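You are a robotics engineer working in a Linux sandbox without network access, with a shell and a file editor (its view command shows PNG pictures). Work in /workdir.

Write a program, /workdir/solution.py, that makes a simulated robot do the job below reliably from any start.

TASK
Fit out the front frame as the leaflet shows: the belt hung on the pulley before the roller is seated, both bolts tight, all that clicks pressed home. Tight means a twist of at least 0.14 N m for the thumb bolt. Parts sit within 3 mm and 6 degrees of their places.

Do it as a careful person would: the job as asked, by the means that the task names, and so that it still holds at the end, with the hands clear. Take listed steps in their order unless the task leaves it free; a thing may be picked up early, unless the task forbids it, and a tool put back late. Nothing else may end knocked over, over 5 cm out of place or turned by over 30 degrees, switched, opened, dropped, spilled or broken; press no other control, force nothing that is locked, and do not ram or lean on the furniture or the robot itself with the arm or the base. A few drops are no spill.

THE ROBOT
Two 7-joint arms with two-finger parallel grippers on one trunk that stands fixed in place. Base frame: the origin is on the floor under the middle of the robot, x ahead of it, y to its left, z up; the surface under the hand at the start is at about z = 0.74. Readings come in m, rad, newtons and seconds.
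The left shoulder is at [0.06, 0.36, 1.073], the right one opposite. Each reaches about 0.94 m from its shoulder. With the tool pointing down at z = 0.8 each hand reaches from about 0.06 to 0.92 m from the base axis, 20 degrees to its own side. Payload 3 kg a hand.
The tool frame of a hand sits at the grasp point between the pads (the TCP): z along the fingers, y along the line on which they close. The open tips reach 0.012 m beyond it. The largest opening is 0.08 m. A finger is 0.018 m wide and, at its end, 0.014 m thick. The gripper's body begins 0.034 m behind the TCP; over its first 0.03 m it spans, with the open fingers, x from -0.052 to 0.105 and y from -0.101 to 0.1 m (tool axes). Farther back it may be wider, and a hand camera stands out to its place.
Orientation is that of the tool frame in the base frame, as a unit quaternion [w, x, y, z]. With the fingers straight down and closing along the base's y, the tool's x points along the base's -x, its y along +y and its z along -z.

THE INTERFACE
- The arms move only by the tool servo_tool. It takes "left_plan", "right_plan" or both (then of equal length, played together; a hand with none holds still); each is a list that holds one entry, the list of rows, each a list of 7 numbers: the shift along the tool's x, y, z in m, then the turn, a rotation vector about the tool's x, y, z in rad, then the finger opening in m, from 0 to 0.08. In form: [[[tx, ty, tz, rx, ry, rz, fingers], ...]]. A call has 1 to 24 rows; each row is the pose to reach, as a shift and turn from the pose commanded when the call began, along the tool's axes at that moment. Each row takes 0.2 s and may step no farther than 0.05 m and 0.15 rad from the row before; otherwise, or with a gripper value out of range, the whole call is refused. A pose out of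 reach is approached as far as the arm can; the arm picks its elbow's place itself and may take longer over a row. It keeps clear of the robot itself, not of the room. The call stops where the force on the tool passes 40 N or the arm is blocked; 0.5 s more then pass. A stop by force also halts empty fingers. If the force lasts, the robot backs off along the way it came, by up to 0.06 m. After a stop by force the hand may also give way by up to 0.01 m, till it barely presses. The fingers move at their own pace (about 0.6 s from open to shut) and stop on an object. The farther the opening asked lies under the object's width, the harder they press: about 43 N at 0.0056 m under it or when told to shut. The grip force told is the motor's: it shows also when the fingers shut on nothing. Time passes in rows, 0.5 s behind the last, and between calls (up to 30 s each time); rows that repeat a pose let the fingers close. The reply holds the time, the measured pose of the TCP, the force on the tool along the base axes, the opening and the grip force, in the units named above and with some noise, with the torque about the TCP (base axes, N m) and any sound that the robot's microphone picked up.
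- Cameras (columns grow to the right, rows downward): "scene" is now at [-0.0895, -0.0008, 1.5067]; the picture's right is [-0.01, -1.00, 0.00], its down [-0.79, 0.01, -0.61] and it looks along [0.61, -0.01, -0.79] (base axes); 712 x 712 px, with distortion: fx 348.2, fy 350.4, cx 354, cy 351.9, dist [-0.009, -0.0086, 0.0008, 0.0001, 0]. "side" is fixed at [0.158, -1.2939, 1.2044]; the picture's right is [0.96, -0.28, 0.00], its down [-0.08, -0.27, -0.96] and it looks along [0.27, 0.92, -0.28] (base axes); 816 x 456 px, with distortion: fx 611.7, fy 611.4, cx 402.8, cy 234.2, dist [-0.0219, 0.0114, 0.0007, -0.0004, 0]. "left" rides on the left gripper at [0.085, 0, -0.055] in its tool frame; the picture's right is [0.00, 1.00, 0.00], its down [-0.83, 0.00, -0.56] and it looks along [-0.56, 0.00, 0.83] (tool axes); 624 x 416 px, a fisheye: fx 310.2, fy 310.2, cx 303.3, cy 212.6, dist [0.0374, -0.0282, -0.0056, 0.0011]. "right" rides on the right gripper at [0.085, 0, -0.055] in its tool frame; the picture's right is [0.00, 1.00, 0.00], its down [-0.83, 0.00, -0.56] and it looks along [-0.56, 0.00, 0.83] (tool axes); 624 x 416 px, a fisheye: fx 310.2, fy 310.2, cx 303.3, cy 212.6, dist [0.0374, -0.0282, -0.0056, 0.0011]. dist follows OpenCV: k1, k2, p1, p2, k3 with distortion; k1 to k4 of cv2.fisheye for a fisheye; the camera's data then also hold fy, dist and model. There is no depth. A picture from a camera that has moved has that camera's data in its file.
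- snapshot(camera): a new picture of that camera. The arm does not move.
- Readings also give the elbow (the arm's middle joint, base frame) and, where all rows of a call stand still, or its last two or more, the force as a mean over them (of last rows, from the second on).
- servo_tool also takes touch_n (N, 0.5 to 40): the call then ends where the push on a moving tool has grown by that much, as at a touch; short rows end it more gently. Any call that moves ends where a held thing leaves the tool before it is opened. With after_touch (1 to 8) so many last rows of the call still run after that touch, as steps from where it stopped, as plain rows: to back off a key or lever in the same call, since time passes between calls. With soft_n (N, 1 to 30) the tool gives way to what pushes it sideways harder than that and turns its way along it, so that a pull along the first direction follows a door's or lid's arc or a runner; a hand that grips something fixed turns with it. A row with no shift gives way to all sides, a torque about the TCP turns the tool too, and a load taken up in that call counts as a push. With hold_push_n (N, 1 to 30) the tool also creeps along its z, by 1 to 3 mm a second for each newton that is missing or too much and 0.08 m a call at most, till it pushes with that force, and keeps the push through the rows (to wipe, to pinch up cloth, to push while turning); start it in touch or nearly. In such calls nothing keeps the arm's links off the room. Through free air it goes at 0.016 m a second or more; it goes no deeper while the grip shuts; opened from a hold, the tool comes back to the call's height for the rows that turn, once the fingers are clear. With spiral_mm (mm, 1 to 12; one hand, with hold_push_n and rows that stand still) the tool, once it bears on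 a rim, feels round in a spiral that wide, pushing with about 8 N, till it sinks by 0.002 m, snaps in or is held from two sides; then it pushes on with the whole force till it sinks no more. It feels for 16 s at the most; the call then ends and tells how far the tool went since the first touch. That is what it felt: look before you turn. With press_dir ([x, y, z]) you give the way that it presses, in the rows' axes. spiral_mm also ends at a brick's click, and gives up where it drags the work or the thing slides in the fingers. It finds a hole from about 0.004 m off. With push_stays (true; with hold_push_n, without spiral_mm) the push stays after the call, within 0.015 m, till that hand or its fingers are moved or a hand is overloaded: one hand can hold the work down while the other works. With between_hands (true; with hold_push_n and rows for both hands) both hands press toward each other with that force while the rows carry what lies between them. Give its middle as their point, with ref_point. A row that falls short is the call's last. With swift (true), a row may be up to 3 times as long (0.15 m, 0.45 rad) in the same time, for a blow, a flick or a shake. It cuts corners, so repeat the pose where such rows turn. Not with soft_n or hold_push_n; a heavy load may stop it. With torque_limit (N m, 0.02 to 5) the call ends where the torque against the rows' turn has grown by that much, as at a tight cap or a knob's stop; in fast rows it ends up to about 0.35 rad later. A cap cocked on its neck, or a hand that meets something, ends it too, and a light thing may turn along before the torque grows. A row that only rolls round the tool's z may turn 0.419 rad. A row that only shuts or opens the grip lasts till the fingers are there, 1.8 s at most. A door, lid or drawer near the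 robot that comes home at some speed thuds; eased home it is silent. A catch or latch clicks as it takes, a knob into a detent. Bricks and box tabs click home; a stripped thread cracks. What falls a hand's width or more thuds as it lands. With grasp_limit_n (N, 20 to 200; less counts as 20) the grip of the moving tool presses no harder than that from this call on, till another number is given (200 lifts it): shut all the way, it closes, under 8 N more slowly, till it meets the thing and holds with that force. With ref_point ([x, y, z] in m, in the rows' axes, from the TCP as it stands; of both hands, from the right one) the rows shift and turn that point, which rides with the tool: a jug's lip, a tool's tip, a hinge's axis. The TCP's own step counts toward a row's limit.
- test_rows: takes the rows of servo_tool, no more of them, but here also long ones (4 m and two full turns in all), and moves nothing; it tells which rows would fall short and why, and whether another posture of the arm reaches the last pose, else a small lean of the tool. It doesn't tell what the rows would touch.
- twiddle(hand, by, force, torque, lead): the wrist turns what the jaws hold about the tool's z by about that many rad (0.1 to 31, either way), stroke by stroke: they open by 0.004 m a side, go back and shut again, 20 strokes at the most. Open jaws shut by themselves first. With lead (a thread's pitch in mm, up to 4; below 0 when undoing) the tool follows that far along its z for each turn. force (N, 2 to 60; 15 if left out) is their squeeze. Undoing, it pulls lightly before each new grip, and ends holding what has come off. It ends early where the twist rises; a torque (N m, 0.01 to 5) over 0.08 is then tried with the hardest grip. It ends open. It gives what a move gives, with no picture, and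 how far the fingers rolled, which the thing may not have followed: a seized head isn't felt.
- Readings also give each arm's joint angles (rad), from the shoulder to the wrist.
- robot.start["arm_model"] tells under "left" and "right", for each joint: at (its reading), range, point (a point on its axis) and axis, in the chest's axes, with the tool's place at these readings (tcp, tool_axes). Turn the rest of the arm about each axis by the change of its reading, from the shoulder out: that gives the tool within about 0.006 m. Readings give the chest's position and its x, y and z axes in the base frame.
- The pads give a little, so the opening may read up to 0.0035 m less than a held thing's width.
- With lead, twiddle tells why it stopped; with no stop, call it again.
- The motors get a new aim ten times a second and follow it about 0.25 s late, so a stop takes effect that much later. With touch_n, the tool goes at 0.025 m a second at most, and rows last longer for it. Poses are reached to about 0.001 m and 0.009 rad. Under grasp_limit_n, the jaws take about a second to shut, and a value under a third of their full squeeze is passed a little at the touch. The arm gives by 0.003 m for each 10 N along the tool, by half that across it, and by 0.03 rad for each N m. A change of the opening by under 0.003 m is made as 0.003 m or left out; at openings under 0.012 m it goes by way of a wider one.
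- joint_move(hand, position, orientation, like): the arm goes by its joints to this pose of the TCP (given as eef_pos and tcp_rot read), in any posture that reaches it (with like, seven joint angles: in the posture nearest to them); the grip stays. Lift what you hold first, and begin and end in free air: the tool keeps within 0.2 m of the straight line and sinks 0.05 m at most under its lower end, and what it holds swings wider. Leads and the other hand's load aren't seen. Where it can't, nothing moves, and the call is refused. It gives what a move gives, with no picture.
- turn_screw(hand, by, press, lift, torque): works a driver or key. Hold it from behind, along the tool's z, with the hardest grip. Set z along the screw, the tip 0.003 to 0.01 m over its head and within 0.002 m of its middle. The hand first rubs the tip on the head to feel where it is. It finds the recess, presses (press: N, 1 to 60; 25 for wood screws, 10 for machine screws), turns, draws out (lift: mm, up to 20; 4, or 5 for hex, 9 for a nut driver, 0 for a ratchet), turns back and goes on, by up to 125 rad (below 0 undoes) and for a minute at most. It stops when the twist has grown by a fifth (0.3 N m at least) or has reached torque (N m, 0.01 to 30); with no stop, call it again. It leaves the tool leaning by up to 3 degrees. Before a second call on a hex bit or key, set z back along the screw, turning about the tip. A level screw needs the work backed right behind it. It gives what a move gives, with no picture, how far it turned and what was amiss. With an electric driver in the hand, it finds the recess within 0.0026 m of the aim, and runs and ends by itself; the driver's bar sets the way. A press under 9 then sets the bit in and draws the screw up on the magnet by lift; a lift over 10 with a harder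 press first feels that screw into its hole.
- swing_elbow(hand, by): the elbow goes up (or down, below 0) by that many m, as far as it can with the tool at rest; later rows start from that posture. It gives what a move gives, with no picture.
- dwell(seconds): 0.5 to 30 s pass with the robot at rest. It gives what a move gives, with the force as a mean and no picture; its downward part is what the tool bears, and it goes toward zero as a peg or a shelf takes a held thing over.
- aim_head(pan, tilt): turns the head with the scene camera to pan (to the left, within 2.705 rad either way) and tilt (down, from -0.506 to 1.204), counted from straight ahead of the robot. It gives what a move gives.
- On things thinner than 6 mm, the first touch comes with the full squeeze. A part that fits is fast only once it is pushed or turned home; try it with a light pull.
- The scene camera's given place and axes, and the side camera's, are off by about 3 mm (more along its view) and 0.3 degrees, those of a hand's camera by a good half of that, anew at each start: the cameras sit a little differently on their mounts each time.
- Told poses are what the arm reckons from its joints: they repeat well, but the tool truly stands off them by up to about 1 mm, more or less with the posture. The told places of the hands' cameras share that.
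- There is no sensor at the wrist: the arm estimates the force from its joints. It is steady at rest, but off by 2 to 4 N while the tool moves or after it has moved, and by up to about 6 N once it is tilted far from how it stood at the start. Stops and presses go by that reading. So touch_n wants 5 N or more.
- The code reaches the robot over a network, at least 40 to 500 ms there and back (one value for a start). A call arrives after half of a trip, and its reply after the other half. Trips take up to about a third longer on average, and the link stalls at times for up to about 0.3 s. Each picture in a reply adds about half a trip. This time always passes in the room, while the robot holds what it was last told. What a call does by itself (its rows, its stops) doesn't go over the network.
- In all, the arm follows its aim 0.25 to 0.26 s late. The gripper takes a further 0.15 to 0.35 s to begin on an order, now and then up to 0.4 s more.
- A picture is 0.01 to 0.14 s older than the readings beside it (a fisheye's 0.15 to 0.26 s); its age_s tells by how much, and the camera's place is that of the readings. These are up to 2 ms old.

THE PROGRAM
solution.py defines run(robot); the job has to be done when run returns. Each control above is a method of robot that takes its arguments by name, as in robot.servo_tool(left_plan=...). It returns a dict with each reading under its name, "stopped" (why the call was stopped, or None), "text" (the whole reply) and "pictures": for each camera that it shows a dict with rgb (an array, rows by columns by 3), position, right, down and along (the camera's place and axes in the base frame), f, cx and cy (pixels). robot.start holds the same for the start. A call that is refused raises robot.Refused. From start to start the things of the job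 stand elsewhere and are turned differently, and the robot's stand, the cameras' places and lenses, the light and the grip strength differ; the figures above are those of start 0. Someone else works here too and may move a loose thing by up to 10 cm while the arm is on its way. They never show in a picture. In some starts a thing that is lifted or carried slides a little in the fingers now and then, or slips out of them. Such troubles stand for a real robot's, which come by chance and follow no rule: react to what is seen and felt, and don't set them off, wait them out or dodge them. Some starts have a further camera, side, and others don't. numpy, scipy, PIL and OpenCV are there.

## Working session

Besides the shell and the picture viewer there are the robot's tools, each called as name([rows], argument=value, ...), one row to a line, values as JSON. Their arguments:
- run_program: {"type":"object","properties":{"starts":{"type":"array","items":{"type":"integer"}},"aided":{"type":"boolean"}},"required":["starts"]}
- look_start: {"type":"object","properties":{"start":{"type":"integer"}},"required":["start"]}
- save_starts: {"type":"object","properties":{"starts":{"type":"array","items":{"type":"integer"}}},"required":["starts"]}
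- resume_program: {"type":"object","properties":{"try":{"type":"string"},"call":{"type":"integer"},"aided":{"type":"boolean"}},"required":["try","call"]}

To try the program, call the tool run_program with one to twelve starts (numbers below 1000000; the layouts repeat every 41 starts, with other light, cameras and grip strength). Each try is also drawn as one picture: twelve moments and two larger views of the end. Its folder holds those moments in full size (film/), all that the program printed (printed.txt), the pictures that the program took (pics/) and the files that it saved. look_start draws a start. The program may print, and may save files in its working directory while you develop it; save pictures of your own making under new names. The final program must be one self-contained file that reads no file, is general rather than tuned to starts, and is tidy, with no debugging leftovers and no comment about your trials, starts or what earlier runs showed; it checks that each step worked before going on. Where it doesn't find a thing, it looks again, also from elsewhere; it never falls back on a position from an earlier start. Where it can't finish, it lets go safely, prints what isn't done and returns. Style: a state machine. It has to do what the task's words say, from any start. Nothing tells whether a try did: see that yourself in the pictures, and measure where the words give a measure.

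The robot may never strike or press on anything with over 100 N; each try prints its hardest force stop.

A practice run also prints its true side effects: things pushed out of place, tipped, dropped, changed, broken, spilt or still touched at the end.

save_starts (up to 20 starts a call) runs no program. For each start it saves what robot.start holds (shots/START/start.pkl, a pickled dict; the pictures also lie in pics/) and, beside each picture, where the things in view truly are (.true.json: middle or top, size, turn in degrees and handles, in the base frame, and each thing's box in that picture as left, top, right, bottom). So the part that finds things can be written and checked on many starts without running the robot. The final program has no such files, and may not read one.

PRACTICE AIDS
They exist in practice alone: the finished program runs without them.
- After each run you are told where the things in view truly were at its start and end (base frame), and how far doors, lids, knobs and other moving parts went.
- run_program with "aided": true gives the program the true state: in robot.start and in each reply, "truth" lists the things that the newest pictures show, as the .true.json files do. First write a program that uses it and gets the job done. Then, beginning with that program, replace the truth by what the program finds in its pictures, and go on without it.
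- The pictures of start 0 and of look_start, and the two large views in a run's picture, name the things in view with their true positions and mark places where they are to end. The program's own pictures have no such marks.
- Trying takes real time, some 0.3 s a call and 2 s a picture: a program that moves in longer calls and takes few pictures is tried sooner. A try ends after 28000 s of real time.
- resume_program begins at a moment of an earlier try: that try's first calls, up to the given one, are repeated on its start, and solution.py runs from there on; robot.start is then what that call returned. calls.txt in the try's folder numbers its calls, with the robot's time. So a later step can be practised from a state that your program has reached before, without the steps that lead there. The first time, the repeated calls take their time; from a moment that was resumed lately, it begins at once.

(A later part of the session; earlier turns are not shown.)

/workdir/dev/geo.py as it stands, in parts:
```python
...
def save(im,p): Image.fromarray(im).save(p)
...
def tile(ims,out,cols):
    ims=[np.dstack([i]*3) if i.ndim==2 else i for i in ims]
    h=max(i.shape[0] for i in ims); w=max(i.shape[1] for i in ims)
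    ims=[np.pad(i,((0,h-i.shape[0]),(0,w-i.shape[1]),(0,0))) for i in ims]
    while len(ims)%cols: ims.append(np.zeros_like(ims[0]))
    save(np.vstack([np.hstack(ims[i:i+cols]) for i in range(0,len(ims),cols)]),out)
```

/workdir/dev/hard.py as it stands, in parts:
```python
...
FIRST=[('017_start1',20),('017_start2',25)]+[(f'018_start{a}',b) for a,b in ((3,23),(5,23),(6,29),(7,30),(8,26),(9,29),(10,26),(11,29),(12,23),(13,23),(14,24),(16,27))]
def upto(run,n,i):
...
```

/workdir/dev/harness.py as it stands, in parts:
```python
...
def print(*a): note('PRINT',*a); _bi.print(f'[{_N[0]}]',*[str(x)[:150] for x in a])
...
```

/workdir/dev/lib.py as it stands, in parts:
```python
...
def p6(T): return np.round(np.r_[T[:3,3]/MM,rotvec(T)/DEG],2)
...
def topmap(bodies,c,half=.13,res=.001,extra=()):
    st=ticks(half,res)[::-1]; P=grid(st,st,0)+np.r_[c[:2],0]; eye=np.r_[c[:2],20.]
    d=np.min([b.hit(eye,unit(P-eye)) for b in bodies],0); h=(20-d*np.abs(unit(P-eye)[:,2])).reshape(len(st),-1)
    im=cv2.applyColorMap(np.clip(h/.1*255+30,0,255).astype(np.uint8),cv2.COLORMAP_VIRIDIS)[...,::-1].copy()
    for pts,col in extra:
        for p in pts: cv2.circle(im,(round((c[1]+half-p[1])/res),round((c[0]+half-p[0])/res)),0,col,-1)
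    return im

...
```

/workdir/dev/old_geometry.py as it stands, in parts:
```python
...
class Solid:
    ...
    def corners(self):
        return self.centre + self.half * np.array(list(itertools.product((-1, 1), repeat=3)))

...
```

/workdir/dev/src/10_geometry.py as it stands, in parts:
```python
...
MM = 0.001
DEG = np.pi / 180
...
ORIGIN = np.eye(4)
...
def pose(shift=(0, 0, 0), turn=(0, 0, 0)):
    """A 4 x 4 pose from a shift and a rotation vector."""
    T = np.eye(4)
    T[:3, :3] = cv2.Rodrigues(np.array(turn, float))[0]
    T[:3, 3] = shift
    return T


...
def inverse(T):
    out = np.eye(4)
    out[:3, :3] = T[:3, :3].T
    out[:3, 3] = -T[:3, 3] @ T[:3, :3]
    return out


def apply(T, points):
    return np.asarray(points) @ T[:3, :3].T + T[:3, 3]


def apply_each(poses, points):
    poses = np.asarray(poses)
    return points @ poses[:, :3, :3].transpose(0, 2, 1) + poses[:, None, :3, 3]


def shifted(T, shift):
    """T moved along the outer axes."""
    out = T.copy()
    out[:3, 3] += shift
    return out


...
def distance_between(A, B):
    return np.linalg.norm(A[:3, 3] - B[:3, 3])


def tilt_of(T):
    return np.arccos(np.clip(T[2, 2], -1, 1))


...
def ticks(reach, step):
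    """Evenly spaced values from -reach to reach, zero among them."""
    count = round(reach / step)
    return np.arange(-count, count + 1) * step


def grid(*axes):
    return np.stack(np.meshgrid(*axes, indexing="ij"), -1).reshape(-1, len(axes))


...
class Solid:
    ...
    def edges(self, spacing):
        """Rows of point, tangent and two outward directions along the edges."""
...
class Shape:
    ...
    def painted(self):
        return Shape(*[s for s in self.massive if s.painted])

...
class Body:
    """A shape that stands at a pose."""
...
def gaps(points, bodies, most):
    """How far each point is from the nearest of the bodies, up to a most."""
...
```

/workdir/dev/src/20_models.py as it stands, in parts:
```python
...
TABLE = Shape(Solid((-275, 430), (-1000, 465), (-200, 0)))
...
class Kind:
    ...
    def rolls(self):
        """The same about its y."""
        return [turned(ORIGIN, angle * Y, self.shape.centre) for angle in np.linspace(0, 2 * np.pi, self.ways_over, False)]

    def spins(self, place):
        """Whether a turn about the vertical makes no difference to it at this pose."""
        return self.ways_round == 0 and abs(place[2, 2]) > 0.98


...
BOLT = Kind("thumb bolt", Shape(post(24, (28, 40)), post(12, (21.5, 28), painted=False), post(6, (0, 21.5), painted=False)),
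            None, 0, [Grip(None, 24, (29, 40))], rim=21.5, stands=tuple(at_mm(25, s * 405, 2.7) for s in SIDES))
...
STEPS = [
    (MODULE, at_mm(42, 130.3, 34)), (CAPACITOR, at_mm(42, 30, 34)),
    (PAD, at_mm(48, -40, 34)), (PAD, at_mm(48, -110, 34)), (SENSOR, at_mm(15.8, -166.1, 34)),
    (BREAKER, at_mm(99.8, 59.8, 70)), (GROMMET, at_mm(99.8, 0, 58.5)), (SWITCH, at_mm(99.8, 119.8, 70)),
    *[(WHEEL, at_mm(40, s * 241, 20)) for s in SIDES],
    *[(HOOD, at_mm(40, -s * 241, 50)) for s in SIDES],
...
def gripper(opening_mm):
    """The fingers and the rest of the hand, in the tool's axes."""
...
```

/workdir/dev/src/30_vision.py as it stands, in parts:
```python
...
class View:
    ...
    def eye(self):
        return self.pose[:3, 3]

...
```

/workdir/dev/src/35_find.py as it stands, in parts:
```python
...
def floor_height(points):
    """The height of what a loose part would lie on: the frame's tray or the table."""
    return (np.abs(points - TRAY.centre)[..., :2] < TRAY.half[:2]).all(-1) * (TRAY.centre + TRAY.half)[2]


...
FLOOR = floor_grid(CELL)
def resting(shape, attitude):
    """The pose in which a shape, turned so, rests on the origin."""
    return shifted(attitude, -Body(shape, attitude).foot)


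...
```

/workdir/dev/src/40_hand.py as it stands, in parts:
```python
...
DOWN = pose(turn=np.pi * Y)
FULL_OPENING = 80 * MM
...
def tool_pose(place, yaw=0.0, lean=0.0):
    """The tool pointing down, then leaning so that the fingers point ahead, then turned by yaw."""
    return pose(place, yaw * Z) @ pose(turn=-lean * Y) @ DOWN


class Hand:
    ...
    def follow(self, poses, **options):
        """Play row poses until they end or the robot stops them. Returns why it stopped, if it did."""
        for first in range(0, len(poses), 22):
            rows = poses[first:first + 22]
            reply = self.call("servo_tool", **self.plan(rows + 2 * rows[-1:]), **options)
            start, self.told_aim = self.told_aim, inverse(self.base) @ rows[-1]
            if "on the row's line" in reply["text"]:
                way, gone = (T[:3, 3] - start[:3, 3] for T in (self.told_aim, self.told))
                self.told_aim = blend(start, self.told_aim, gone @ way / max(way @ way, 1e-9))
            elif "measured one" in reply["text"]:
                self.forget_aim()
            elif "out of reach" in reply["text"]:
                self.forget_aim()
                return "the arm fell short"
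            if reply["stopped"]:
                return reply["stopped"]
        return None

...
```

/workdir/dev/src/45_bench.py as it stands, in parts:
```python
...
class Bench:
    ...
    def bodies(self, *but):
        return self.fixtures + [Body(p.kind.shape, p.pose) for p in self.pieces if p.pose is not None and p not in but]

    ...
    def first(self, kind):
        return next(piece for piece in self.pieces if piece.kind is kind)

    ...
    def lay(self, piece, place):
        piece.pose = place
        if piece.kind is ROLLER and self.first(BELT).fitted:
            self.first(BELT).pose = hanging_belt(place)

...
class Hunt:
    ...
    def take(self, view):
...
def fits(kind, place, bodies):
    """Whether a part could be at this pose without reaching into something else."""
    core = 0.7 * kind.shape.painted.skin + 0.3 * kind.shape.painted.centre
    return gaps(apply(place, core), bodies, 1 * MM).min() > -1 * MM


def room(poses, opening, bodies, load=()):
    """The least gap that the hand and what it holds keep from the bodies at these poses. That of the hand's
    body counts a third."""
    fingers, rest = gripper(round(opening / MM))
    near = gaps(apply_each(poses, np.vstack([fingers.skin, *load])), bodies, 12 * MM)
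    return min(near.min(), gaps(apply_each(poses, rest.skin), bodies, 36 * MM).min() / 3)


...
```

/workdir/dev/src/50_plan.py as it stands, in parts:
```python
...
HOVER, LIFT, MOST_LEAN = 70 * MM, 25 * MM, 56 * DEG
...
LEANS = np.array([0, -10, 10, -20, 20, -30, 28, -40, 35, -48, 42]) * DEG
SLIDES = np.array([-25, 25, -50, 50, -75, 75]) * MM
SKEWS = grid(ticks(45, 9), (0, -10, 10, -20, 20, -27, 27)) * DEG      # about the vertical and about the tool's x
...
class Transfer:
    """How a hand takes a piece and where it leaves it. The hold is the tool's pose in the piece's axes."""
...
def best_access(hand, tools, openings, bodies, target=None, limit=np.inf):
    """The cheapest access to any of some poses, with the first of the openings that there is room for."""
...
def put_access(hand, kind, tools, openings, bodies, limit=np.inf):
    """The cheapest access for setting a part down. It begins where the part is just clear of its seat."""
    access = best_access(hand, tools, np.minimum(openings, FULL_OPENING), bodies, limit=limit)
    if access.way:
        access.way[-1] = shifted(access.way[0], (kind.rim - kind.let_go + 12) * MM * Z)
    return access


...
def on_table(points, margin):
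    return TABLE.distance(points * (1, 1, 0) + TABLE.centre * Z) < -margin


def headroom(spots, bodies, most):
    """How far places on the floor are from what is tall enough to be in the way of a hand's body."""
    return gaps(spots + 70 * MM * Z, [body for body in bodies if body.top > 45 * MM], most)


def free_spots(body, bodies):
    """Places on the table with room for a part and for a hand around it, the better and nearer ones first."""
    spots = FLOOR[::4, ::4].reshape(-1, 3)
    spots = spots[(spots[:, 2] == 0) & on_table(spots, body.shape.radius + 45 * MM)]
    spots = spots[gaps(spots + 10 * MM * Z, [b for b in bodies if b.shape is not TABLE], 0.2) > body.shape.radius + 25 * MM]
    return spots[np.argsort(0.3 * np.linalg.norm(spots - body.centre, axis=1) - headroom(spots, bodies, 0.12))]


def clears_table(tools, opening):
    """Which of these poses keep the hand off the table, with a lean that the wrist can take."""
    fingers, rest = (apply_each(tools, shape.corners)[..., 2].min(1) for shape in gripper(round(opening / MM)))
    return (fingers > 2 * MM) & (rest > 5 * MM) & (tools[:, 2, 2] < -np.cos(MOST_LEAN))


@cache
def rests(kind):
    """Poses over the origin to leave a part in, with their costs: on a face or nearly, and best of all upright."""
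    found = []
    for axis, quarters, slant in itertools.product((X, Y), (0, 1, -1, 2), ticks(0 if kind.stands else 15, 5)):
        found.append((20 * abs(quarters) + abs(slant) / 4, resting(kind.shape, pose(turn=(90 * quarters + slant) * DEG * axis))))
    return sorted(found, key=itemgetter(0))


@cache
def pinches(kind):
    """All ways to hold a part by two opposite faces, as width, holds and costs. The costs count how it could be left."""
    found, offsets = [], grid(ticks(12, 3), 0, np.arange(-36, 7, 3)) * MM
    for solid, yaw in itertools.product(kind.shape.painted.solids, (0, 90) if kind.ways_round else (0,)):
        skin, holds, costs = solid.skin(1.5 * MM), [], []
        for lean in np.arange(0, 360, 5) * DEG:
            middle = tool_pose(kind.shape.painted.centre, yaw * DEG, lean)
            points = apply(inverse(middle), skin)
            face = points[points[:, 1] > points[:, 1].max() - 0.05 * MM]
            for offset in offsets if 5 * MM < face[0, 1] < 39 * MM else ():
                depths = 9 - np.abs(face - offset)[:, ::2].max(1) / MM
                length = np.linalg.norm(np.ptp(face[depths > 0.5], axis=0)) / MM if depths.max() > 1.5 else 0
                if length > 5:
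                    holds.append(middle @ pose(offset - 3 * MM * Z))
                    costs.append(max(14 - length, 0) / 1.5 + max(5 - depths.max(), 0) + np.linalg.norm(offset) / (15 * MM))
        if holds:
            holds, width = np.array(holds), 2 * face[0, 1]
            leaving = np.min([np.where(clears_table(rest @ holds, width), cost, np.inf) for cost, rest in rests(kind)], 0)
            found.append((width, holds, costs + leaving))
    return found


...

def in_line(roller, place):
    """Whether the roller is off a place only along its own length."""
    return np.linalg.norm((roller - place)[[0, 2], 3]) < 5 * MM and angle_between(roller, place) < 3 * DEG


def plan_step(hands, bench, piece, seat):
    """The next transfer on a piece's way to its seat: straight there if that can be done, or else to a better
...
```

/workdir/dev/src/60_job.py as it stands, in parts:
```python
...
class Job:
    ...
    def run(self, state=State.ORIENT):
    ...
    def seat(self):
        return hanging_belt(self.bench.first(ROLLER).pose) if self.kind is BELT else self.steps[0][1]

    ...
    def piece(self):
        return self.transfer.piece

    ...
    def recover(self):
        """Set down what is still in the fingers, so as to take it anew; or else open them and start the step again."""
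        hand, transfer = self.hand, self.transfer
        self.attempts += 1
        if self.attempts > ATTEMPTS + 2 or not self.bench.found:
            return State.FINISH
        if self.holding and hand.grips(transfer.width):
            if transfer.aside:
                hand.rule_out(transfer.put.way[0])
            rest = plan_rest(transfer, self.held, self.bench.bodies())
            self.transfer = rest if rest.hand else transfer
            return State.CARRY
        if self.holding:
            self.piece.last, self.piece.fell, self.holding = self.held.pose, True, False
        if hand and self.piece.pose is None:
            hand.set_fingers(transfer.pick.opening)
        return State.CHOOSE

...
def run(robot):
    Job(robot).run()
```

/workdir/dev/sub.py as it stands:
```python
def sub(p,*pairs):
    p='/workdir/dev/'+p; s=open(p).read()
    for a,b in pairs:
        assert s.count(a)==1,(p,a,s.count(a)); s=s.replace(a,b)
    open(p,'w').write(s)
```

```bash
cd /workdir/runs; grep -n -B1 -A0 -iE "left the|leaves|no longer|slipped|thud" 01[0-8]*/log.txt | grep -iE "left the|leaves|no longer|slipped|thud" | grep -v PRINT | sed -E 's/log.txt:[0-9]+: *//; s/servo_tool //; s/F=.*w=/w=/' | cut -c1-200; cat ../dev/t15.py | head -40
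```

```text
012_start4/#75 left rows=11 t=201 p=[-50.4, 336.4, 86.5] w=35.2 g=0 stopped in row 9 (left hand): the held thing left the tool; the commanded pose is now the measured one
014_start18/#203 right rows=6 t=777 p=[-100.6, -209.3, 101.9] w=19.5 g=5 stopped in row 6 (right hand): the held thing left the tool; the commanded pose is now the measured one
017_start1/#73 left rows=24 t=186 p=[42.4, 39.0, 113.0] w=0.0 g=25 stopped in row 23 (left hand): the held thing left the tool; the commanded pose is now the measured one
018_start13/#173 right rows=24 t=488 p=[-204.1, 204.7, 117.8] w=27.8 g=0 stopped in row 5 (right hand): the held thing left the tool; the commanded pose is now the measured one
018_start14/#97 right rows=6 t=269 p=[86.1, -420.7, 20.5] w=19.4 g=25 stopped in row 5 (right hand): the held thing left the tool; the commanded pose is now the measured one
018_start14/#110 right rows=6 t=295 p=[84.8, -421.8, 19.9] w=19.4 g=25 stopped in row 4 (right hand): the held thing left the tool; the commanded pose is now the measured one
018_start14/#115 right rows=6 t=305 p=[84.6, -420.7, 19.5] w=21.5 g=29 stopped in row 5 (right hand): the held thing left the tool; the commanded pose is now the measured one
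018_start14/#298 left rows=24 t=750 p=[-29.5, 300.1, 107.4] w=52.2 g=0 stopped in row 6 (left hand): the held thing left the tool; the commanded pose is now the measured one
018_start3/#143 left rows=6 t=369 p=[156.0, 382.5, 18.3] w=19.0 g=35 stopped in row 3 (left hand): the held thing left the tool; the commanded pose is now the measured one
018_start3/#156 left rows=6 t=395 p=[156.1, 379.9, 19.3] w=19.0 g=34 stopped in row 3 (left hand): the held thing left the tool; the commanded pose is now the measured one
018_start5/#91 right rows=6 t=245 p=[103.6, -348.4, 19.3] w=19.6 g=31 stopped in row 5 (right hand): the held thing left the tool; the commanded pose is now the measured one
018_start7/#123 left rows=20 t=376 p=[-133.3, -286.4, 133.3] w=0.0 g=35 stopped in row 4 (left hand): the held thing left the tool; the commanded pose is now the measured one
018_start7/#269 right rows=6 t=761 p=[-59.5, -405.1, 84.7] w=0.0 g=33 stopped in row 6 (right hand): the held thing left the tool; the commanded pose is now the measured one
018_start7/#277 right rows=13 t=780 p=[-39.2, -333.8, 69.7] w=12.1 g=0 stopped in row 4 (right hand): the held thing left the tool; the commanded pose is now the measured one
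018_start7/#334 right rows=24 t=919 p=[-151.5, -373.0, 56.3] w=0.0 g=33 stopped in row 10 (right hand): the held thing left the tool; the commanded pose is now the measured one
018_start8/#33 right rows=16 t=103 p=[-201.5, 378.1, 63.5] w=51.0 g=0 stopped in row 6 (right hand): the held thing left the tool; the commanded pose is now the measured one
018_start8/#271 right rows=6 t=720 p=[-63.2, -324.3, 45.0] w=52.2 g=0 stopped in row 6 (right hand): the held thing left the tool; the commanded pose is now the measured one
018_start8/#407 left rows=18 t=1143 p=[-18.7, 273.1, 123.1] w=0.0 g=25 stopped in row 11 (left hand): the held thing left the tool; the commanded pose is now the measured one
018_start9/#101 right rows=6 t=309 p=[179.8, -287.4, 19.8] w=30.7 g=0 stopped in row 5 (right hand): the held thing left the tool; the commanded pose is now the measured one
018_start9/#114 right rows=6 t=339 p=[179.7, -286.4, 19.3] w=21.5 g=3 stopped in row 6 (right hand): the held thing left the tool; the commanded pose is now the measured one
018_start9/#119 right rows=6 t=351 p=[178.8, -286.4, 19.5] w=19.8 g=22 stopped in row 5 (right hand): the held thing left the tool; the commanded pose is now the measured one
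018_start9/#132 right rows=6 t=382 p=[177.9, -286.8, 19.3] w=19.9 g=22 stopped in row 4 (right hand): the held thing left the tool; the commanded pose is now the measured one
018_start9/#157 left rows=24 t=452 p=[-220.4, -286.5, 106.0] w=0.0 g=20 stopped in row 4 (left hand): the held thing left the tool; the commanded pose is now the measured one
018_start9/#163 right rows=17 t=472 p=[-77.6, -338.2, 163.4] w=80.0 g=0 heard: thud, thud
018_start9/#273 left rows=17 t=764 p=[24.8, 280.4, 123.0] w=0.0 g=21 stopped in row 11 (left hand): the held thing left the tool; the commanded pose is now the measured one
from hard import *
C=[c for c in pickle.load(open('hard.pkl','rb')) if c[3]==np.inf and STEPS[c[2]][0] is not MODULE]
def desc(tf,p):
    if not tf.hand: return 'none'
    d=rotvec(tf.pick.way[0]@inverse(tf.hold)@inverse(p.pose))/DEG
    P=tf.pick.way[0]@inverse(tf.hold); y=min(angle_between(P,p.pose@t) for t in p.kind.turns)/DEG
    return f'a{tf.cost:.0f}({tf.pick.cost:.0f}) sk{y:.0f} r{tilt_of(P)/DEG:.0f} l{tilt_of(tf.hold@DOWN)/DEG:.0f} w{len(tf.pick.way)}'
def case(i):
    job,p,goal=upto(*C[i][:3]); hands,b,kind=job.hands,job.bench.bodies(p),p.kind
    line=f'{i} {C[i][0][9:]} {kind.name.split()[-1]} {p6(p.pose)[[0,1,5]].round()}'; t=time.time()
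    tf=plan_aside(hands,p,b); line+=f' {desc(tf,p)} {time.time()-t:.0f}s'
    if p.pose[0,3]<-.07 and tf.cost>11:
      for T in (at_mm(-187,-42*np.sign(p.pose[1,3]),73),):
        job.bench.first(ROLLER).pose=T; b=job.bench.bodies(p)
        tf=plan_transfer(hands,p,goal,b)
        line+=f' | D{tf.cost:.0f} {desc(plan_aside(hands,p,b),p)}'
    print(line,flush=True)
from multiprocessing import Pool
if __name__=='__main__': Pool(2).map(case,[int(a) for a in sys.argv[1:]] or range(len(C)),1)
```

```bash
cd /workdir/dev; cat t10.py; cat hard.py | head -30; ls ../runs/018_start7
```

```text
from lib import *
import lib; lib.note=lambda *a:0
KINDS={k.name.split()[-1]:k for k,_ in STEPS}
def truth_bench(s):
    st=pickle.load(open(f'/workdir/shots/{s}/start.pkl','rb')); o,tr=shot_truth(s)
    hands=[Hand(None,sd,dict(st),pose(o)) for sd in SIDES]; bench=Bench()
    for h in hands: h.told_aim=inverse(h.base)@h.rest
    sv=View(st['pictures']['scene']); sv.pose=inverse(pose(o))@sv.told
    bench.fixtures.append(Body(LEAFLET_STAND,nudge(LEAFLET,find_leaflet(sv),[sv],bench.bodies(),42*MM,12*DEG)))
    for t in tr:
        k=KINDS.get(t['name'].split()[-1])
        if k is None: print('?',t['name']); continue
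        p=[p for p in bench.pieces if p.kind is k and p.pose is None][0]
        p.pose=pose((np.array(t['centre'])-o)*(1,1,0),(t['yaw']+90)*DEG*Z)
        if k.stands: p.pose=min(k.stands,key=lambda T:distance_between(T,p.pose))
    return hands,bench
if __name__=='__main__':
  for s in range(int(sys.argv[1]),40,2):
    hands,bench=truth_bench(s); line=f'{s:2d}'; t=time.time()
    for kind,seat in STEPS:
        ps=[p for p in bench.pieces if p.kind is kind and p.pose is not None and not p.fitted]
        if kind is BELT: ps[0].pose=None; continue
        if not ps: continue
        p=min(ps,key=lambda p:distance_between(p.pose,seat))
        tf=plan_transfer(hands,p,shifted(seat,kind.let_go*MM*Z),bench.bodies(p))
        line+=f' {kind.name.split()[-1][:3]}:'+(f'{tf.hand.name[0]}{tf.cost:.0f}'+(f'/{tilt_of(tf.hold@DOWN)/DEG:.0f}' if tilt_of(tf.hold@DOWN)>.01 else '')+'s'*(len(tf.pick.way)>2) if tf.hand else 'XXXX')
        p.pose,p.fitted=seat,True
    print(line,f'{time.time()-t:.0f}s',flush=True)
"""collect hard picks from first-CHOOSE states -> /tmp/hard.pkl (run, call, step index)"""
from lib import *
import lib; lib.note=lambda *a:0
FIRST=[('017_start1',20),('017_start2',25)]+[(f'018_start{a}',b) for a,b in ((3,23),(5,23),(6,29),(7,30),(8,26),(9,29),(10,26),(11,29),(12,23),(13,23),(14,24),(16,27))]
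def upto(run,n,i):
    job=job_at(run,n); bench=job.bench
    for h in job.hands: h.told_aim=inverse(h.base)@h.rest; h.failed_at=[]
    for j,(kind,seat) in enumerate(STEPS):
        ps=[p for p in bench.pieces if p.kind is kind and p.pose is not None and not p.fitted]
        if kind is BELT: seat=hanging_belt(ROLLER.stands[0])
        p=min(ps,key=lambda p:distance_between(p.pose,seat))
        if j==i: return job,p,shifted(seat,kind.let_go*MM*Z)
        p.fitted=True; bench.lay(p,seat)
def scan(a):
    out=[]; line=a[0][4:]
    for i,(kind,_) in enumerate(STEPS):
        if kind is BELT: continue
        job,p,goal=upto(*a,i); t=time.time()
        tf=plan_transfer(job.hands,p,goal,job.bench.bodies(p))
        if tf.cost>9: line+=f' {kind.name.split()[-1]}:{tf.cost:.0f}({time.time()-t:.0f}s)'; out.append((*a,i,tf.cost))
    print(line,flush=True); return out
if __name__=='__main__':
    from multiprocessing import Pool
    pickle.dump(sum(Pool(2).map(scan,FIRST,1),[]),open('/workdir/dev/hard.pkl','wb'))
calls.txt
film
film.png
log.txt
looks.pkl
pics
printed.txt
solution.py
states.pkl
```

```bash
cd /workdir/dev; cp -r src src_v3a; cat > /tmp/e1.py <<'EOF'
import re
s=open('src/50_plan.py').read()
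a=s.index('def headroom('); b=s.index('def in_line(')
new='''def free_spots(body, bodies):
    """Some places on the table with room for a part and for a hand around it, the more open and nearer ones first."""
    spots, things = FLOOR[::3, ::3].reshape(-1, 3), [b for b in bodies if b.shape is not TABLE]
    spots = spots[(spots[:, 2] == 0) & on_table(spots, body.shape.radius + 50 * MM)]
    low, high = (gaps(spots + height * MM * Z, things, 0.13) for height in (10, 70))
    merits, chosen = low + high - 0.12 * np.linalg.norm(spots - body.centre, axis=1), []
    for k in np.argsort(-merits):
        if low[k] > body.shape.radius + 20 * MM and all(np.linalg.norm(spots[k] - spot) > 50 * MM for spot in chosen):
            chosen.append(spots[k])
    return chosen[:10]


def clears_table(tools, opening):
    """Which of these poses keep the hand off the table, with a lean that the wrist can take."""
    fingers, rest = (tools[:, 2, :3] @ shape.corners.T + tools[:, 2, 3:] for shape in gripper(round(opening / MM)))
    return (fingers.min(1) > 2 * MM) & (rest.min(1) > 5 * MM) & (tools[:, 2, 2] < -np.cos(MOST_LEAN))


@cache
def rests(kind):
    """Poses over the origin to leave a part in, with their costs: on a face, or leaning so little that it falls
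    onto that face. Each quarter turn off upright means another regrasp."""
    found, size = [], kind.shape.high - kind.shape.low
    for (axis, foot), quarters in itertools.product(((X, size[1]), (Y, size[0])), (0, 1, -1, 2)):
        tipping = np.arctan2(size[2], foot) if quarters % 2 else np.arctan2(foot, size[2])
        for slant in ticks(0 if kind.stands and not quarters else min(0.55 * tipping, 32 * DEG), 3 * DEG):
            found.append((REGRASP * abs(quarters) + 12 * abs(slant) / tipping,
                          resting(kind.shape, pose(turn=(np.pi / 2 * quarters + slant) * axis))))
    return sorted(found, key=itemgetter(0))


@cache
def pinches(kind):
    """All ways to hold a part by two opposite faces: the width, the holds, their costs and the least costs of leaving it."""
    found, offsets, body = [], grid(ticks(12, 3), 0, np.arange(-36, 7, 3)) * MM, Body(kind.shape, ORIGIN)
    for solid, yaw in itertools.product(kind.shape.painted.solids, (0, 90) if kind.ways_round else (0,)):
        skin, holds, costs = solid.skin(1.5 * MM), [], []
        for lean in np.arange(0, 360, 5) * DEG:
            middle = tool_pose(kind.shape.painted.centre, yaw * DEG, lean)
            points = apply(inverse(middle), skin)
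            face = points[points[:, 1] > points[:, 1].max() - 0.05 * MM]
            width = 2 * face[0, 1]
            for offset in offsets if 10 * MM < width < 78 * MM else ():
                hold, depths = middle @ pose(offset - 3 * MM * Z), 9 - np.abs(face - offset)[:, ::2].max(1) / MM
                length = np.linalg.norm(np.ptp(face[depths > 0.5], axis=0)) / MM if depths.max() > 1.5 else 0
                if length > 5 and room([hold], width + 5 * MM, [body]) > 1.7 * MM:
                    holds.append(hold)
                    costs.append(max(14 - length, 0) / 1.5 + max(5 - depths.max(), 0) + np.linalg.norm(offset) / (15 * MM))
        if holds:
            leaving = np.min([np.where(clears_table(rest @ holds, width), cost, np.inf) for cost, rest in rests(kind)], 0)
            found.append((width, np.array(holds), np.array(costs), leaving))
    return found


def can_be_righted(hands, kind, place, bodies):
    """Whether a hand can lean in over the top end of a part that lies on its side."""
    tool = tool_pose(apply(place, kind.shape.centre) + 10 * MM * Z, np.arctan2(-place[1, 2], -place[0, 2]), -42 * DEG)
    return any(best_access(hand, [tool], [FULL_OPENING / 2], bodies).cost < 5 for hand in hands)


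def plan_rest(hands, transfer, body, bodies, limit=np.inf):
    """The transfer carried on to a free stand or a free spot on the table, where it leaves the piece as upright as it can."""
    hand, kind, hold, spots = transfer.hand, transfer.piece.kind, transfer.hold, free_spots(body, bodies)
    possible = [(cost, rest) for cost, rest in rests(kind) if cost < limit and clears_table((rest @ hold)[None], transfer.width)]
    for cost, rest in possible[::2]:
        if kind.stands and tilt_of(rest) < 1 * DEG:
            stands = sorted(kind.stands, key=lambda stand: distance_between(stand, body.pose))
            choices = ([stand @ turn for turn in kind.turns] for stand in stands if fits(kind, stand, bodies))
        else:
            choices = ([pose(spot, yaw * DEG * Z) @ rest for yaw in range(0, 360, 20)] for spot in spots)
        for goals in choices:
            if abs(rest[2, 2]) < 0.7:
                goals = [goal for goal in goals if can_be_righted(hands, kind, goal, bodies)]
            put = put_access(hand, kind, [goal @ hold for goal in goals], [transfer.width + 12 * MM], bodies)
            if put.way:
                return replace(transfer, cost=transfer.cost + cost, goal=put.way[0] @ inverse(hold), put=put, aside=True)
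    return Transfer()


def loose_grasps(kind, place, bodies):
    """Grasps of a part that there seems to be room for, the most promising first, as: cost with and without the
    leaving, tool pose, hold, width and the opening needed. They may be askew, since the fingers draw the part straight."""
    options, alike = [], np.array([place @ turn @ roll for turn in kind.turns for roll in kind.rolls[::3]])
    for width, holds, costs, leaving in pinches(kind):
        order = np.argsort(costs + leaving)
        pads = (alike @ holds[order, None] @ pose(3 * MM * Z)).reshape(-1, 4, 4)
        able = np.flatnonzero((pads[:, 2, 2] < -0.5) & (np.abs(pads[:, 2, 1]) < 0.6))
        able = able[np.unique(np.round(pads[able] / MM + 0.123), axis=0, return_index=True)[1]]
        for yaw, tip in SKEWS[(SKEWS[:, 0] == 0) | (not kind.spins(place))] if len(able) else ():
            some = able[::1 + len(able) // 1500] if yaw or tip else able
            tools, k, wide = pads[some], order[some // len(alike)], width + (16 * abs(yaw) + 8 * abs(tip)) * MM
            tools[:, :3, :3] = pose(turn=yaw * Z)[:3, :3] @ tools[:, :3, :3]
            tools = tools @ pose(turn=tip * X) @ pose(-3 * MM * Z)
            cost = costs[k] + 3 * (1 + tools[:, 2, 2]) + abs(yaw) / (7 * DEG) + abs(tip) / (3 * DEG)
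            options += itertools.compress(zip(cost + leaving[k], cost, tools, holds[k], *np.full((len(k), 2), (width, wide)).T),
                                          clears_table(tools, wide + 6 * MM))
    for batch in itertools.batched(sorted(options, key=itemgetter(0)), 500):
        tools, free = np.array([option[2] for option in batch]), np.ones(len(batch), bool)
        for shape, gap in zip(gripper(round(min(option[5] for option in batch) / MM) + 6)[::-1], (4.5 * MM, 1.5 * MM)):
            for every in 37, 5:
                if free.any():
                    free[free] = gaps(apply_each(tools[free], shape.skin[::every]), bodies, 5 * MM).min(1) > gap
        yield from itertools.compress(batch, free)


def plan_aside(hands, piece, bodies):
    """A way to bring a piece that has fallen over or is hard to get at to where it stands free and more upright."""
    body, best, tries = Body(piece.kind.shape, piece.pose), Transfer(), Counter()
    for promise, cost, tool, hold, width, wide in loose_grasps(piece.kind, piece.pose, bodies):
        if promise > best.cost - 2 or tries.total() > 1500:
            break
        attitude = tuple(np.round(5 * tool[:3, 1:3]).flat)
        if tries[attitude] < 3:
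            tries[attitude] += 1
            openings = [w for w in np.minimum(wide + np.array([12, 6]) * MM, FULL_OPENING) if room([tool], w, [body]) > 1 * MM]
            for hand in hands:
                pick = best_access(hand, [tool], openings, bodies, body, best.cost - promise)
                if promise + pick.cost < best.cost - 1:
                    taken = Transfer(cost + pick.cost, hand, piece, hold, width, pick)
                    best = min(best, plan_rest(hands, taken, body, bodies, best.cost - taken.cost), key=attrgetter("cost"))
                    tries[attitude] += 30
    return best


'''
s=s[:a]+new+s[b:]
s=s.replace("SLIDES = np","REGRASP = 20    # the cost of having to set a part down and take it again\nSLIDES = np")
open('src/50_plan.py','w').write(s)
from sub import sub
sub('src/60_job.py',("plan_rest(transfer, self.held","plan_rest(self.hands, transfer, self.held"))
EOF
PYTHONPATH=. python /tmp/e1.py
cat > t25.py <<'EOF'
"""righting simulation: t25.py KINDS SEED N"""
from hard import *
import resource; resource.setrlimit(resource.RLIMIT_AS,(1900*2**20,)*2)
from scipy.spatial import ConvexHull
def fall(kind,T):
    """quasi-static settling on a level floor"""
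    P=np.concatenate([s.edges(.002)[:,0] for s in kind.shape.massive]); com=kind.shape.painted.centre if kind is not BOLT else np.array([0,0,.029])
    R=T[:3,:3].copy(); c=apply(T,com); h=lambda R:-((P-com)@R[2]).min()
    for st in (2,.5):
      for _ in range(200):
        C=[pose(turn=st*DEG*np.array([np.cos(a),np.sin(a),0]))[:3,:3]@R for a in np.arange(0,6.28,.26)]
        B=min(C,key=h)
        if h(B)>h(R)-1e-5*st: break
        R=B
    U=np.eye(4); U[:3,:3]=R; U[:3,3]=np.r_[c[:2],h(R)+floor_height(c)]-R@com
    return min((U@r for r in kind.rolls),key=tilt_of)
def case(a):
    name,seed=a; rng=np.random.default_rng(seed); run=FIRST[rng.integers(len(FIRST))]
    i=rng.choice([i for i,(k,_) in enumerate(STEPS) if k.name.split()[-1]==name])
    job,p,goal=upto(*run,i); kind,bench,hands=p.kind,job.bench,job.hands; seat=shifted(goal,-kind.let_go*MM*Z)
    while True:
        u=rng.random(); c=(1-u)*p.pose[:3,3]+u*seat[:3,3]+rng.normal(size=3)*.035
        T=fall(kind,pose(c,Rotation.random(random_state=rng).as_rotvec()))
        if on_table(T[None,:3,3],.015)[0] and gaps(apply(T,kind.shape.skin)+.001*Z,bench.bodies(p),.01).min()>0 : break
    p.pose=T; line=f'{name} {seed} {run[0][4:]}'; ok=False
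    for n in range(6):
        t=time.time(); line+=f' | {(apply(p.pose,kind.shape.centre)/MM).round().astype(int).tolist()} t{tilt_of(p.pose)/DEG:.0f}'.replace(', ',',')
        tf=plan_step(hands,bench,p,seat); dt=f'{time.time()-t:.0f}s'
        if not tf.hand: line+=f' NONE {dt}'; break
        if not tf.aside: line+=f' D{tf.cost:.0f}'; ok=True; break
        line+=f' {"R" if tf.piece is not p else "a"}{tf.cost:.0f} {tilt_of(tf.pick.way[0]@DOWN)/DEG:.0f}>{tilt_of(tf.put.way[0]@DOWN)/DEG:.0f} s{tilt_of(tf.goal)/DEG:.0f} {dt}'
        bench.lay(tf.piece,tf.goal if tf.piece.kind.stands and tilt_of(tf.goal)<.1 else fall(kind,tf.goal))
    print(('ok ' if ok else 'XX ')+line,flush=True)
if __name__=='__main__':
    from multiprocessing import Pool
    seeds=range(int(sys.argv[2]),int(sys.argv[2])+int(sys.argv[3]))
    Pool(2).map(case,[(k,s) for k in sys.argv[1].split(',') for s in seeds],len(seeds)//2 or 1)
EOF
export OMP_NUM_THREADS=1; cat > /tmp/a.py <<'EOF'
from lib import *
for k in {k:0 for k,_ in STEPS}:
    t=time.time(); P=pinches(k); print(k.name,[(round(w/MM),len(h),int((l<20).sum())) for w,h,c,l in P],len(rests(k)),f'{time.time()-t:.1f}s')
print(p6(tool_pose((0,0,0),0,-42*DEG)), tool_pose((0,0,0),0,-42*DEG))
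EOF
PYTHONPATH=. python /tmp/a.py
```

```text
Traceback (most recent call last):
  File "/tmp/a.py", line 1, in <module>
    from lib import *
  File "/workdir/dev/lib.py", line 1, in <module>
    import glob,json,time,pickle,geo,sys
  File "/workdir/dev/geo.py", line 1, in <module>
    import numpy as np, cv2, json, pickle
ModuleNotFoundError: No module named 'cv2'
```

```bash
cd /workdir/dev; echo $PYTHONPATH; export OMP_NUM_THREADS=1; cp /tmp/a.py a.py; python a.py; grep -n "REGRASP" src/50_plan.py
```

```text
power module [(76, 2159, 1549), (44, 1877, 1452), (76, 522, 351), (44, 2985, 2540), (76, 753, 573), (76, 1010, 807), (76, 1203, 972), (76, 1203, 990), (76, 1010, 843), (76, 753, 631), (76, 522, 418)] 132 68.6s
capacitor [(25, 3992, 1364)] 136 3.8s
motor pad [(24, 349, 185)] 144 2.1s
sensor [(16, 5922, 1940), (12, 6348, 2141)] 124 11.2s
breaker [(15, 3079, 550)] 144 2.8s
cord grommet [(18, 1424, 524), (28, 1600, 758), (28, 1600, 579), (37, 6170, 2078)] 140 21.8s
switch [(28, 5177, 1233), (18, 5771, 1845)] 144 15.5s
wheel [(17, 3240, 888)] 112 11.2s
hood [(36, 7102, 3171), (63, 7130, 2938)] 136 14.3s
belt [] 104 0.0s
roller [(22, 1296, 387)] 86 36.2s
thumb bolt [(24, 1603, 478)] 120 1.9s
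bumper [(28, 2932, 773)] 144 3.4s
cushion [(26, 2502, 573)] 136 2.2s
[   0.    0.    0.   -0. -138.   -0.] [[-0.74  0.   -0.67  0.  ]
 [ 0.    1.    0.    0.  ]
 [ 0.67  0.   -0.74  0.  ]
 [ 0.    0.    0.    1.  ]]
8:REGRASP = 20    # the cost of having to set a part down and take it again
175:            found.append((REGRASP * abs(quarters) + 12 * abs(slant) / tipping,
```

```bash
cd /workdir/dev; export OMP_NUM_THREADS=1; cat > a.py <<'EOF'
from sub import sub
sub('src/50_plan.py',("np.arctan2(-place[1, 2], -place[0, 2])","np.arctan2(place[1, 2], place[0, 2])"),
("""                hold, depths = middle @ pose(offset - 3 * MM * Z), 9 - np.abs(face - offset)[:, ::2].max(1) / MM
""","""                depths = 9 - np.abs(face - offset)[:, ::2].max(1) / MM
"""),
("""                if length > 5 and room([hold], width + 5 * MM, [body]) > 1.7 * MM:
                    holds.append(hold)
""","""                if length > 5:
                    holds.append(middle @ pose(offset - 3 * MM * Z))
"""),
("    found, offsets, body = [], grid(ticks(12, 3), 0, np.arange(-36, 7, 3)) * MM, Body(kind.shape, ORIGIN)","    found, offsets = [], grid(ticks(12, 3), 0, np.arange(-36, 7, 3)) * MM"),
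("        if tries[attitude] < 3:\n","        if tries[attitude] < 3 and room([hold], width + 5 * MM, [Body(body.shape, ORIGIN)]) > 1.7 * MM:\n"))
EOF
python a.py; time timeout 560 python t25.py pad,sensor,wheel,bolt 0 6
```

```text
XX pad 3 start13 | [124,-243,9] t180 NONE 3s
ok pad 0 start13 | [145,291,13] t102 a12 27>54 s21 3s | [201,381,9] t0 D1
XX pad 4 start12 | [121,152,13] t102 NONE 3s
XX pad 1 start8 | [66,-139,48] t102 NONE 12s
ok pad 2 start13 | [91,-299,13] t102 a8 27>54 s21 1s | [327,-411,9] t0 D7
ok pad 5 start11 | [49,-153,48] t102 a14 22>53 s27 12s | [273,-303,9] t0 D0
XX sensor 3 start13 | [-14,-313,6] t90 NONE 3s
XX sensor 0 start13 | [10,-250,6] t90 NONE 4s
ok sensor 4 start12 | [-3,-306,8] t90 a11 30>54 s6 2s | [273,-465,21] t0 D0
ok sensor 1 start8 | [-165,-282,8] t90 a17 50>37 s3 3s | [291,381,21] t0 D1
ok sensor 2 start13 | [-16,-393,8] t90 a28 10>10 s90 6s | [219,-465,8] t90 a5 45>42 s3 1s | [219,-465,21] t0 D2
ok sensor 5 start11 | [-46,-160,8] t90 R0 0>0 s0 12s | [-46,-160,8] t90 a22 41>41 s9 2s | [183,-339,21] t0 D1
XX wheel 0 start13 | [-20,-334,15] t71 NONE 19s
XX wheel 3 start13 | [-3,349,15] t71 NONE 27s
ok wheel 4 start12 | [66,-300,25] t1 D1
ok wheel 5 start11 | [-51,-265,25] t1 D3
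ok bolt 0 start13 | [-8,318,12] t90 a23 21>20 s90 2s | [-195,327,12] t90 a8 50>40 s0 0s | [25,-405,23] t0 D0
XX bolt 1 start8 | [-42,154,12] t90 NONE 0s
ok bolt 2 start13 | [0,-443,12] t90 a27 7>5 s90 1s | [219,-465,12] t90 a13 48>40 s0 0s | [25,-405,23] t0 D0
ok bolt 3 start13 | [32,-377,12] t90 a31 13>10 s90 1s | [219,-465,12] t90 a13 48>40 s0 0s | [25,-405,23] t0 D0
XX wheel 1 start8 | [50,-319,15] t71 NONE 19s
ok bolt 4 start12 | [51,327,9] t72 a8 18>55 s0 1s | [25,405,23] t0 D0
ok bolt 5 start11 | [-65,271,9] t72 a5 47>25 s0 1s | [25,-405,23] t0 D0
XX wheel 2 start13 | [-11,331,15] t71 NONE 13s
real	1m25.693s
user	2m32.365s
sys	0m0.992s
```

```bash
cd /workdir/dev; export OMP_NUM_THREADS=1; cat > a.py <<'EOF'
from sub import sub
sub('t25.py',("    print(('ok ' if ok else 'XX ')+line,flush=True)\n","""    print(('ok ' if ok else 'XX ')+line,flush=True) if not ok or os.environ.get('V') or n>2 else 0
    if not ok:
        im=topmap(bench.bodies(),apply(p.pose,kind.shape.centre),extra=[(apply(p.pose,kind.shape.skin),(255,0,0))])
        cv2.putText(im,f'{name} {seed}',(4,14),0,.5,(255,255,255)); return im
def start(name,seed):
    return case((name,seed),True)
"""),("def case(a):","def case(a,setup=False):"),("    for n in range(6):\n","    if setup: return job,p,seat\n    for n in range(6):\n"),
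("    Pool(2).map(case,[(k,s) for k in sys.argv[1].split(',') for s in seeds],len(seeds)//2 or 1)","    R=Pool(2).map(case,[(k,s) for k in sys.argv[1].split(',') for s in seeds],len(seeds)//2 or 1); I=[r for r in R if r is not None]; print(len(I),'of',len(R),'failed'); I and save('/tmp/o.png',tile(I[:20],5))"))
EOF
python a.py; grep -n "def save\|def tile" -A3 geo.py; time timeout 560 python t25.py pad,sensor,wheel,bolt 0 6
```

```text
60:def save(im,p): Image.fromarray(im).save(p)
61-import glob
62-def pics(run,cam='*'):
63-    return sorted(glob.glob(f'/workdir/runs/{run}*/pics/*_{cam}.png'),key=lambda f:int(f.split('/')[-1].split('_')[0]))
--
72:def tile(ims,out,cols):
73-    ims=[np.dstack([i]*3) if i.ndim==2 else i for i in ims]
74-    h=max(i.shape[0] for i in ims); w=max(i.shape[1] for i in ims)
75-    ims=[np.pad(i,((0,h-i.shape[0]),(0,w-i.shape[1]),(0,0))) for i in ims]
XX pad 3 start13 | [124,-243,9] t180 NONE 3s
XX pad 4 start12 | [121,152,13] t102 NONE 3s
XX pad 1 start8 | [66,-139,48] t102 NONE 12s
XX sensor 0 start13 | [10,-250,6] t90 NONE 4s
XX sensor 3 start13 | [-14,-313,6] t90 NONE 4s
XX wheel 0 start13 | [-20,-334,15] t71 NONE 19s
XX wheel 3 start13 | [-3,349,15] t71 NONE 26s
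XX bolt 1 start8 | [-42,154,12] t90 NONE 0s
XX wheel 1 start8 | [50,-319,15] t71 NONE 17s
XX wheel 2 start13 | [-11,331,15] t71 NONE 11s
10 of 24 failedTraceback (most recent call last):
  File "/workdir/dev/t25.py", line 43, in <module>
    R=Pool(2).map(case,[(k,s) for k in sys.argv[1].split(',') for s in seeds],len(seeds)//2 or 1); I=[r for r in R if r is not None]; print(len(I),'of',len(R),'failed'); I and save('/tmp/o.png',tile(I[:20],5))
                                                                                                                                                                                                  ~~~~^^^^^^^^^^
TypeError: tile() missing 1 required positional argument: 'cols'

real	1m23.910s
user	2m33.357s
sys	0m0.885s
```

```bash
cd /workdir/dev; export OMP_NUM_THREADS=1; sed -i "s|save('/tmp/o.png',tile(I\[:20\],5))|tile(I[:20],'/tmp/o.png',5)|" t25.py; time timeout 560 python t25.py pad,sensor,wheel,bolt 0 5 >/dev/null
```

```text
real	1m5.206s
user	2m5.119s
sys	0m0.915s
```

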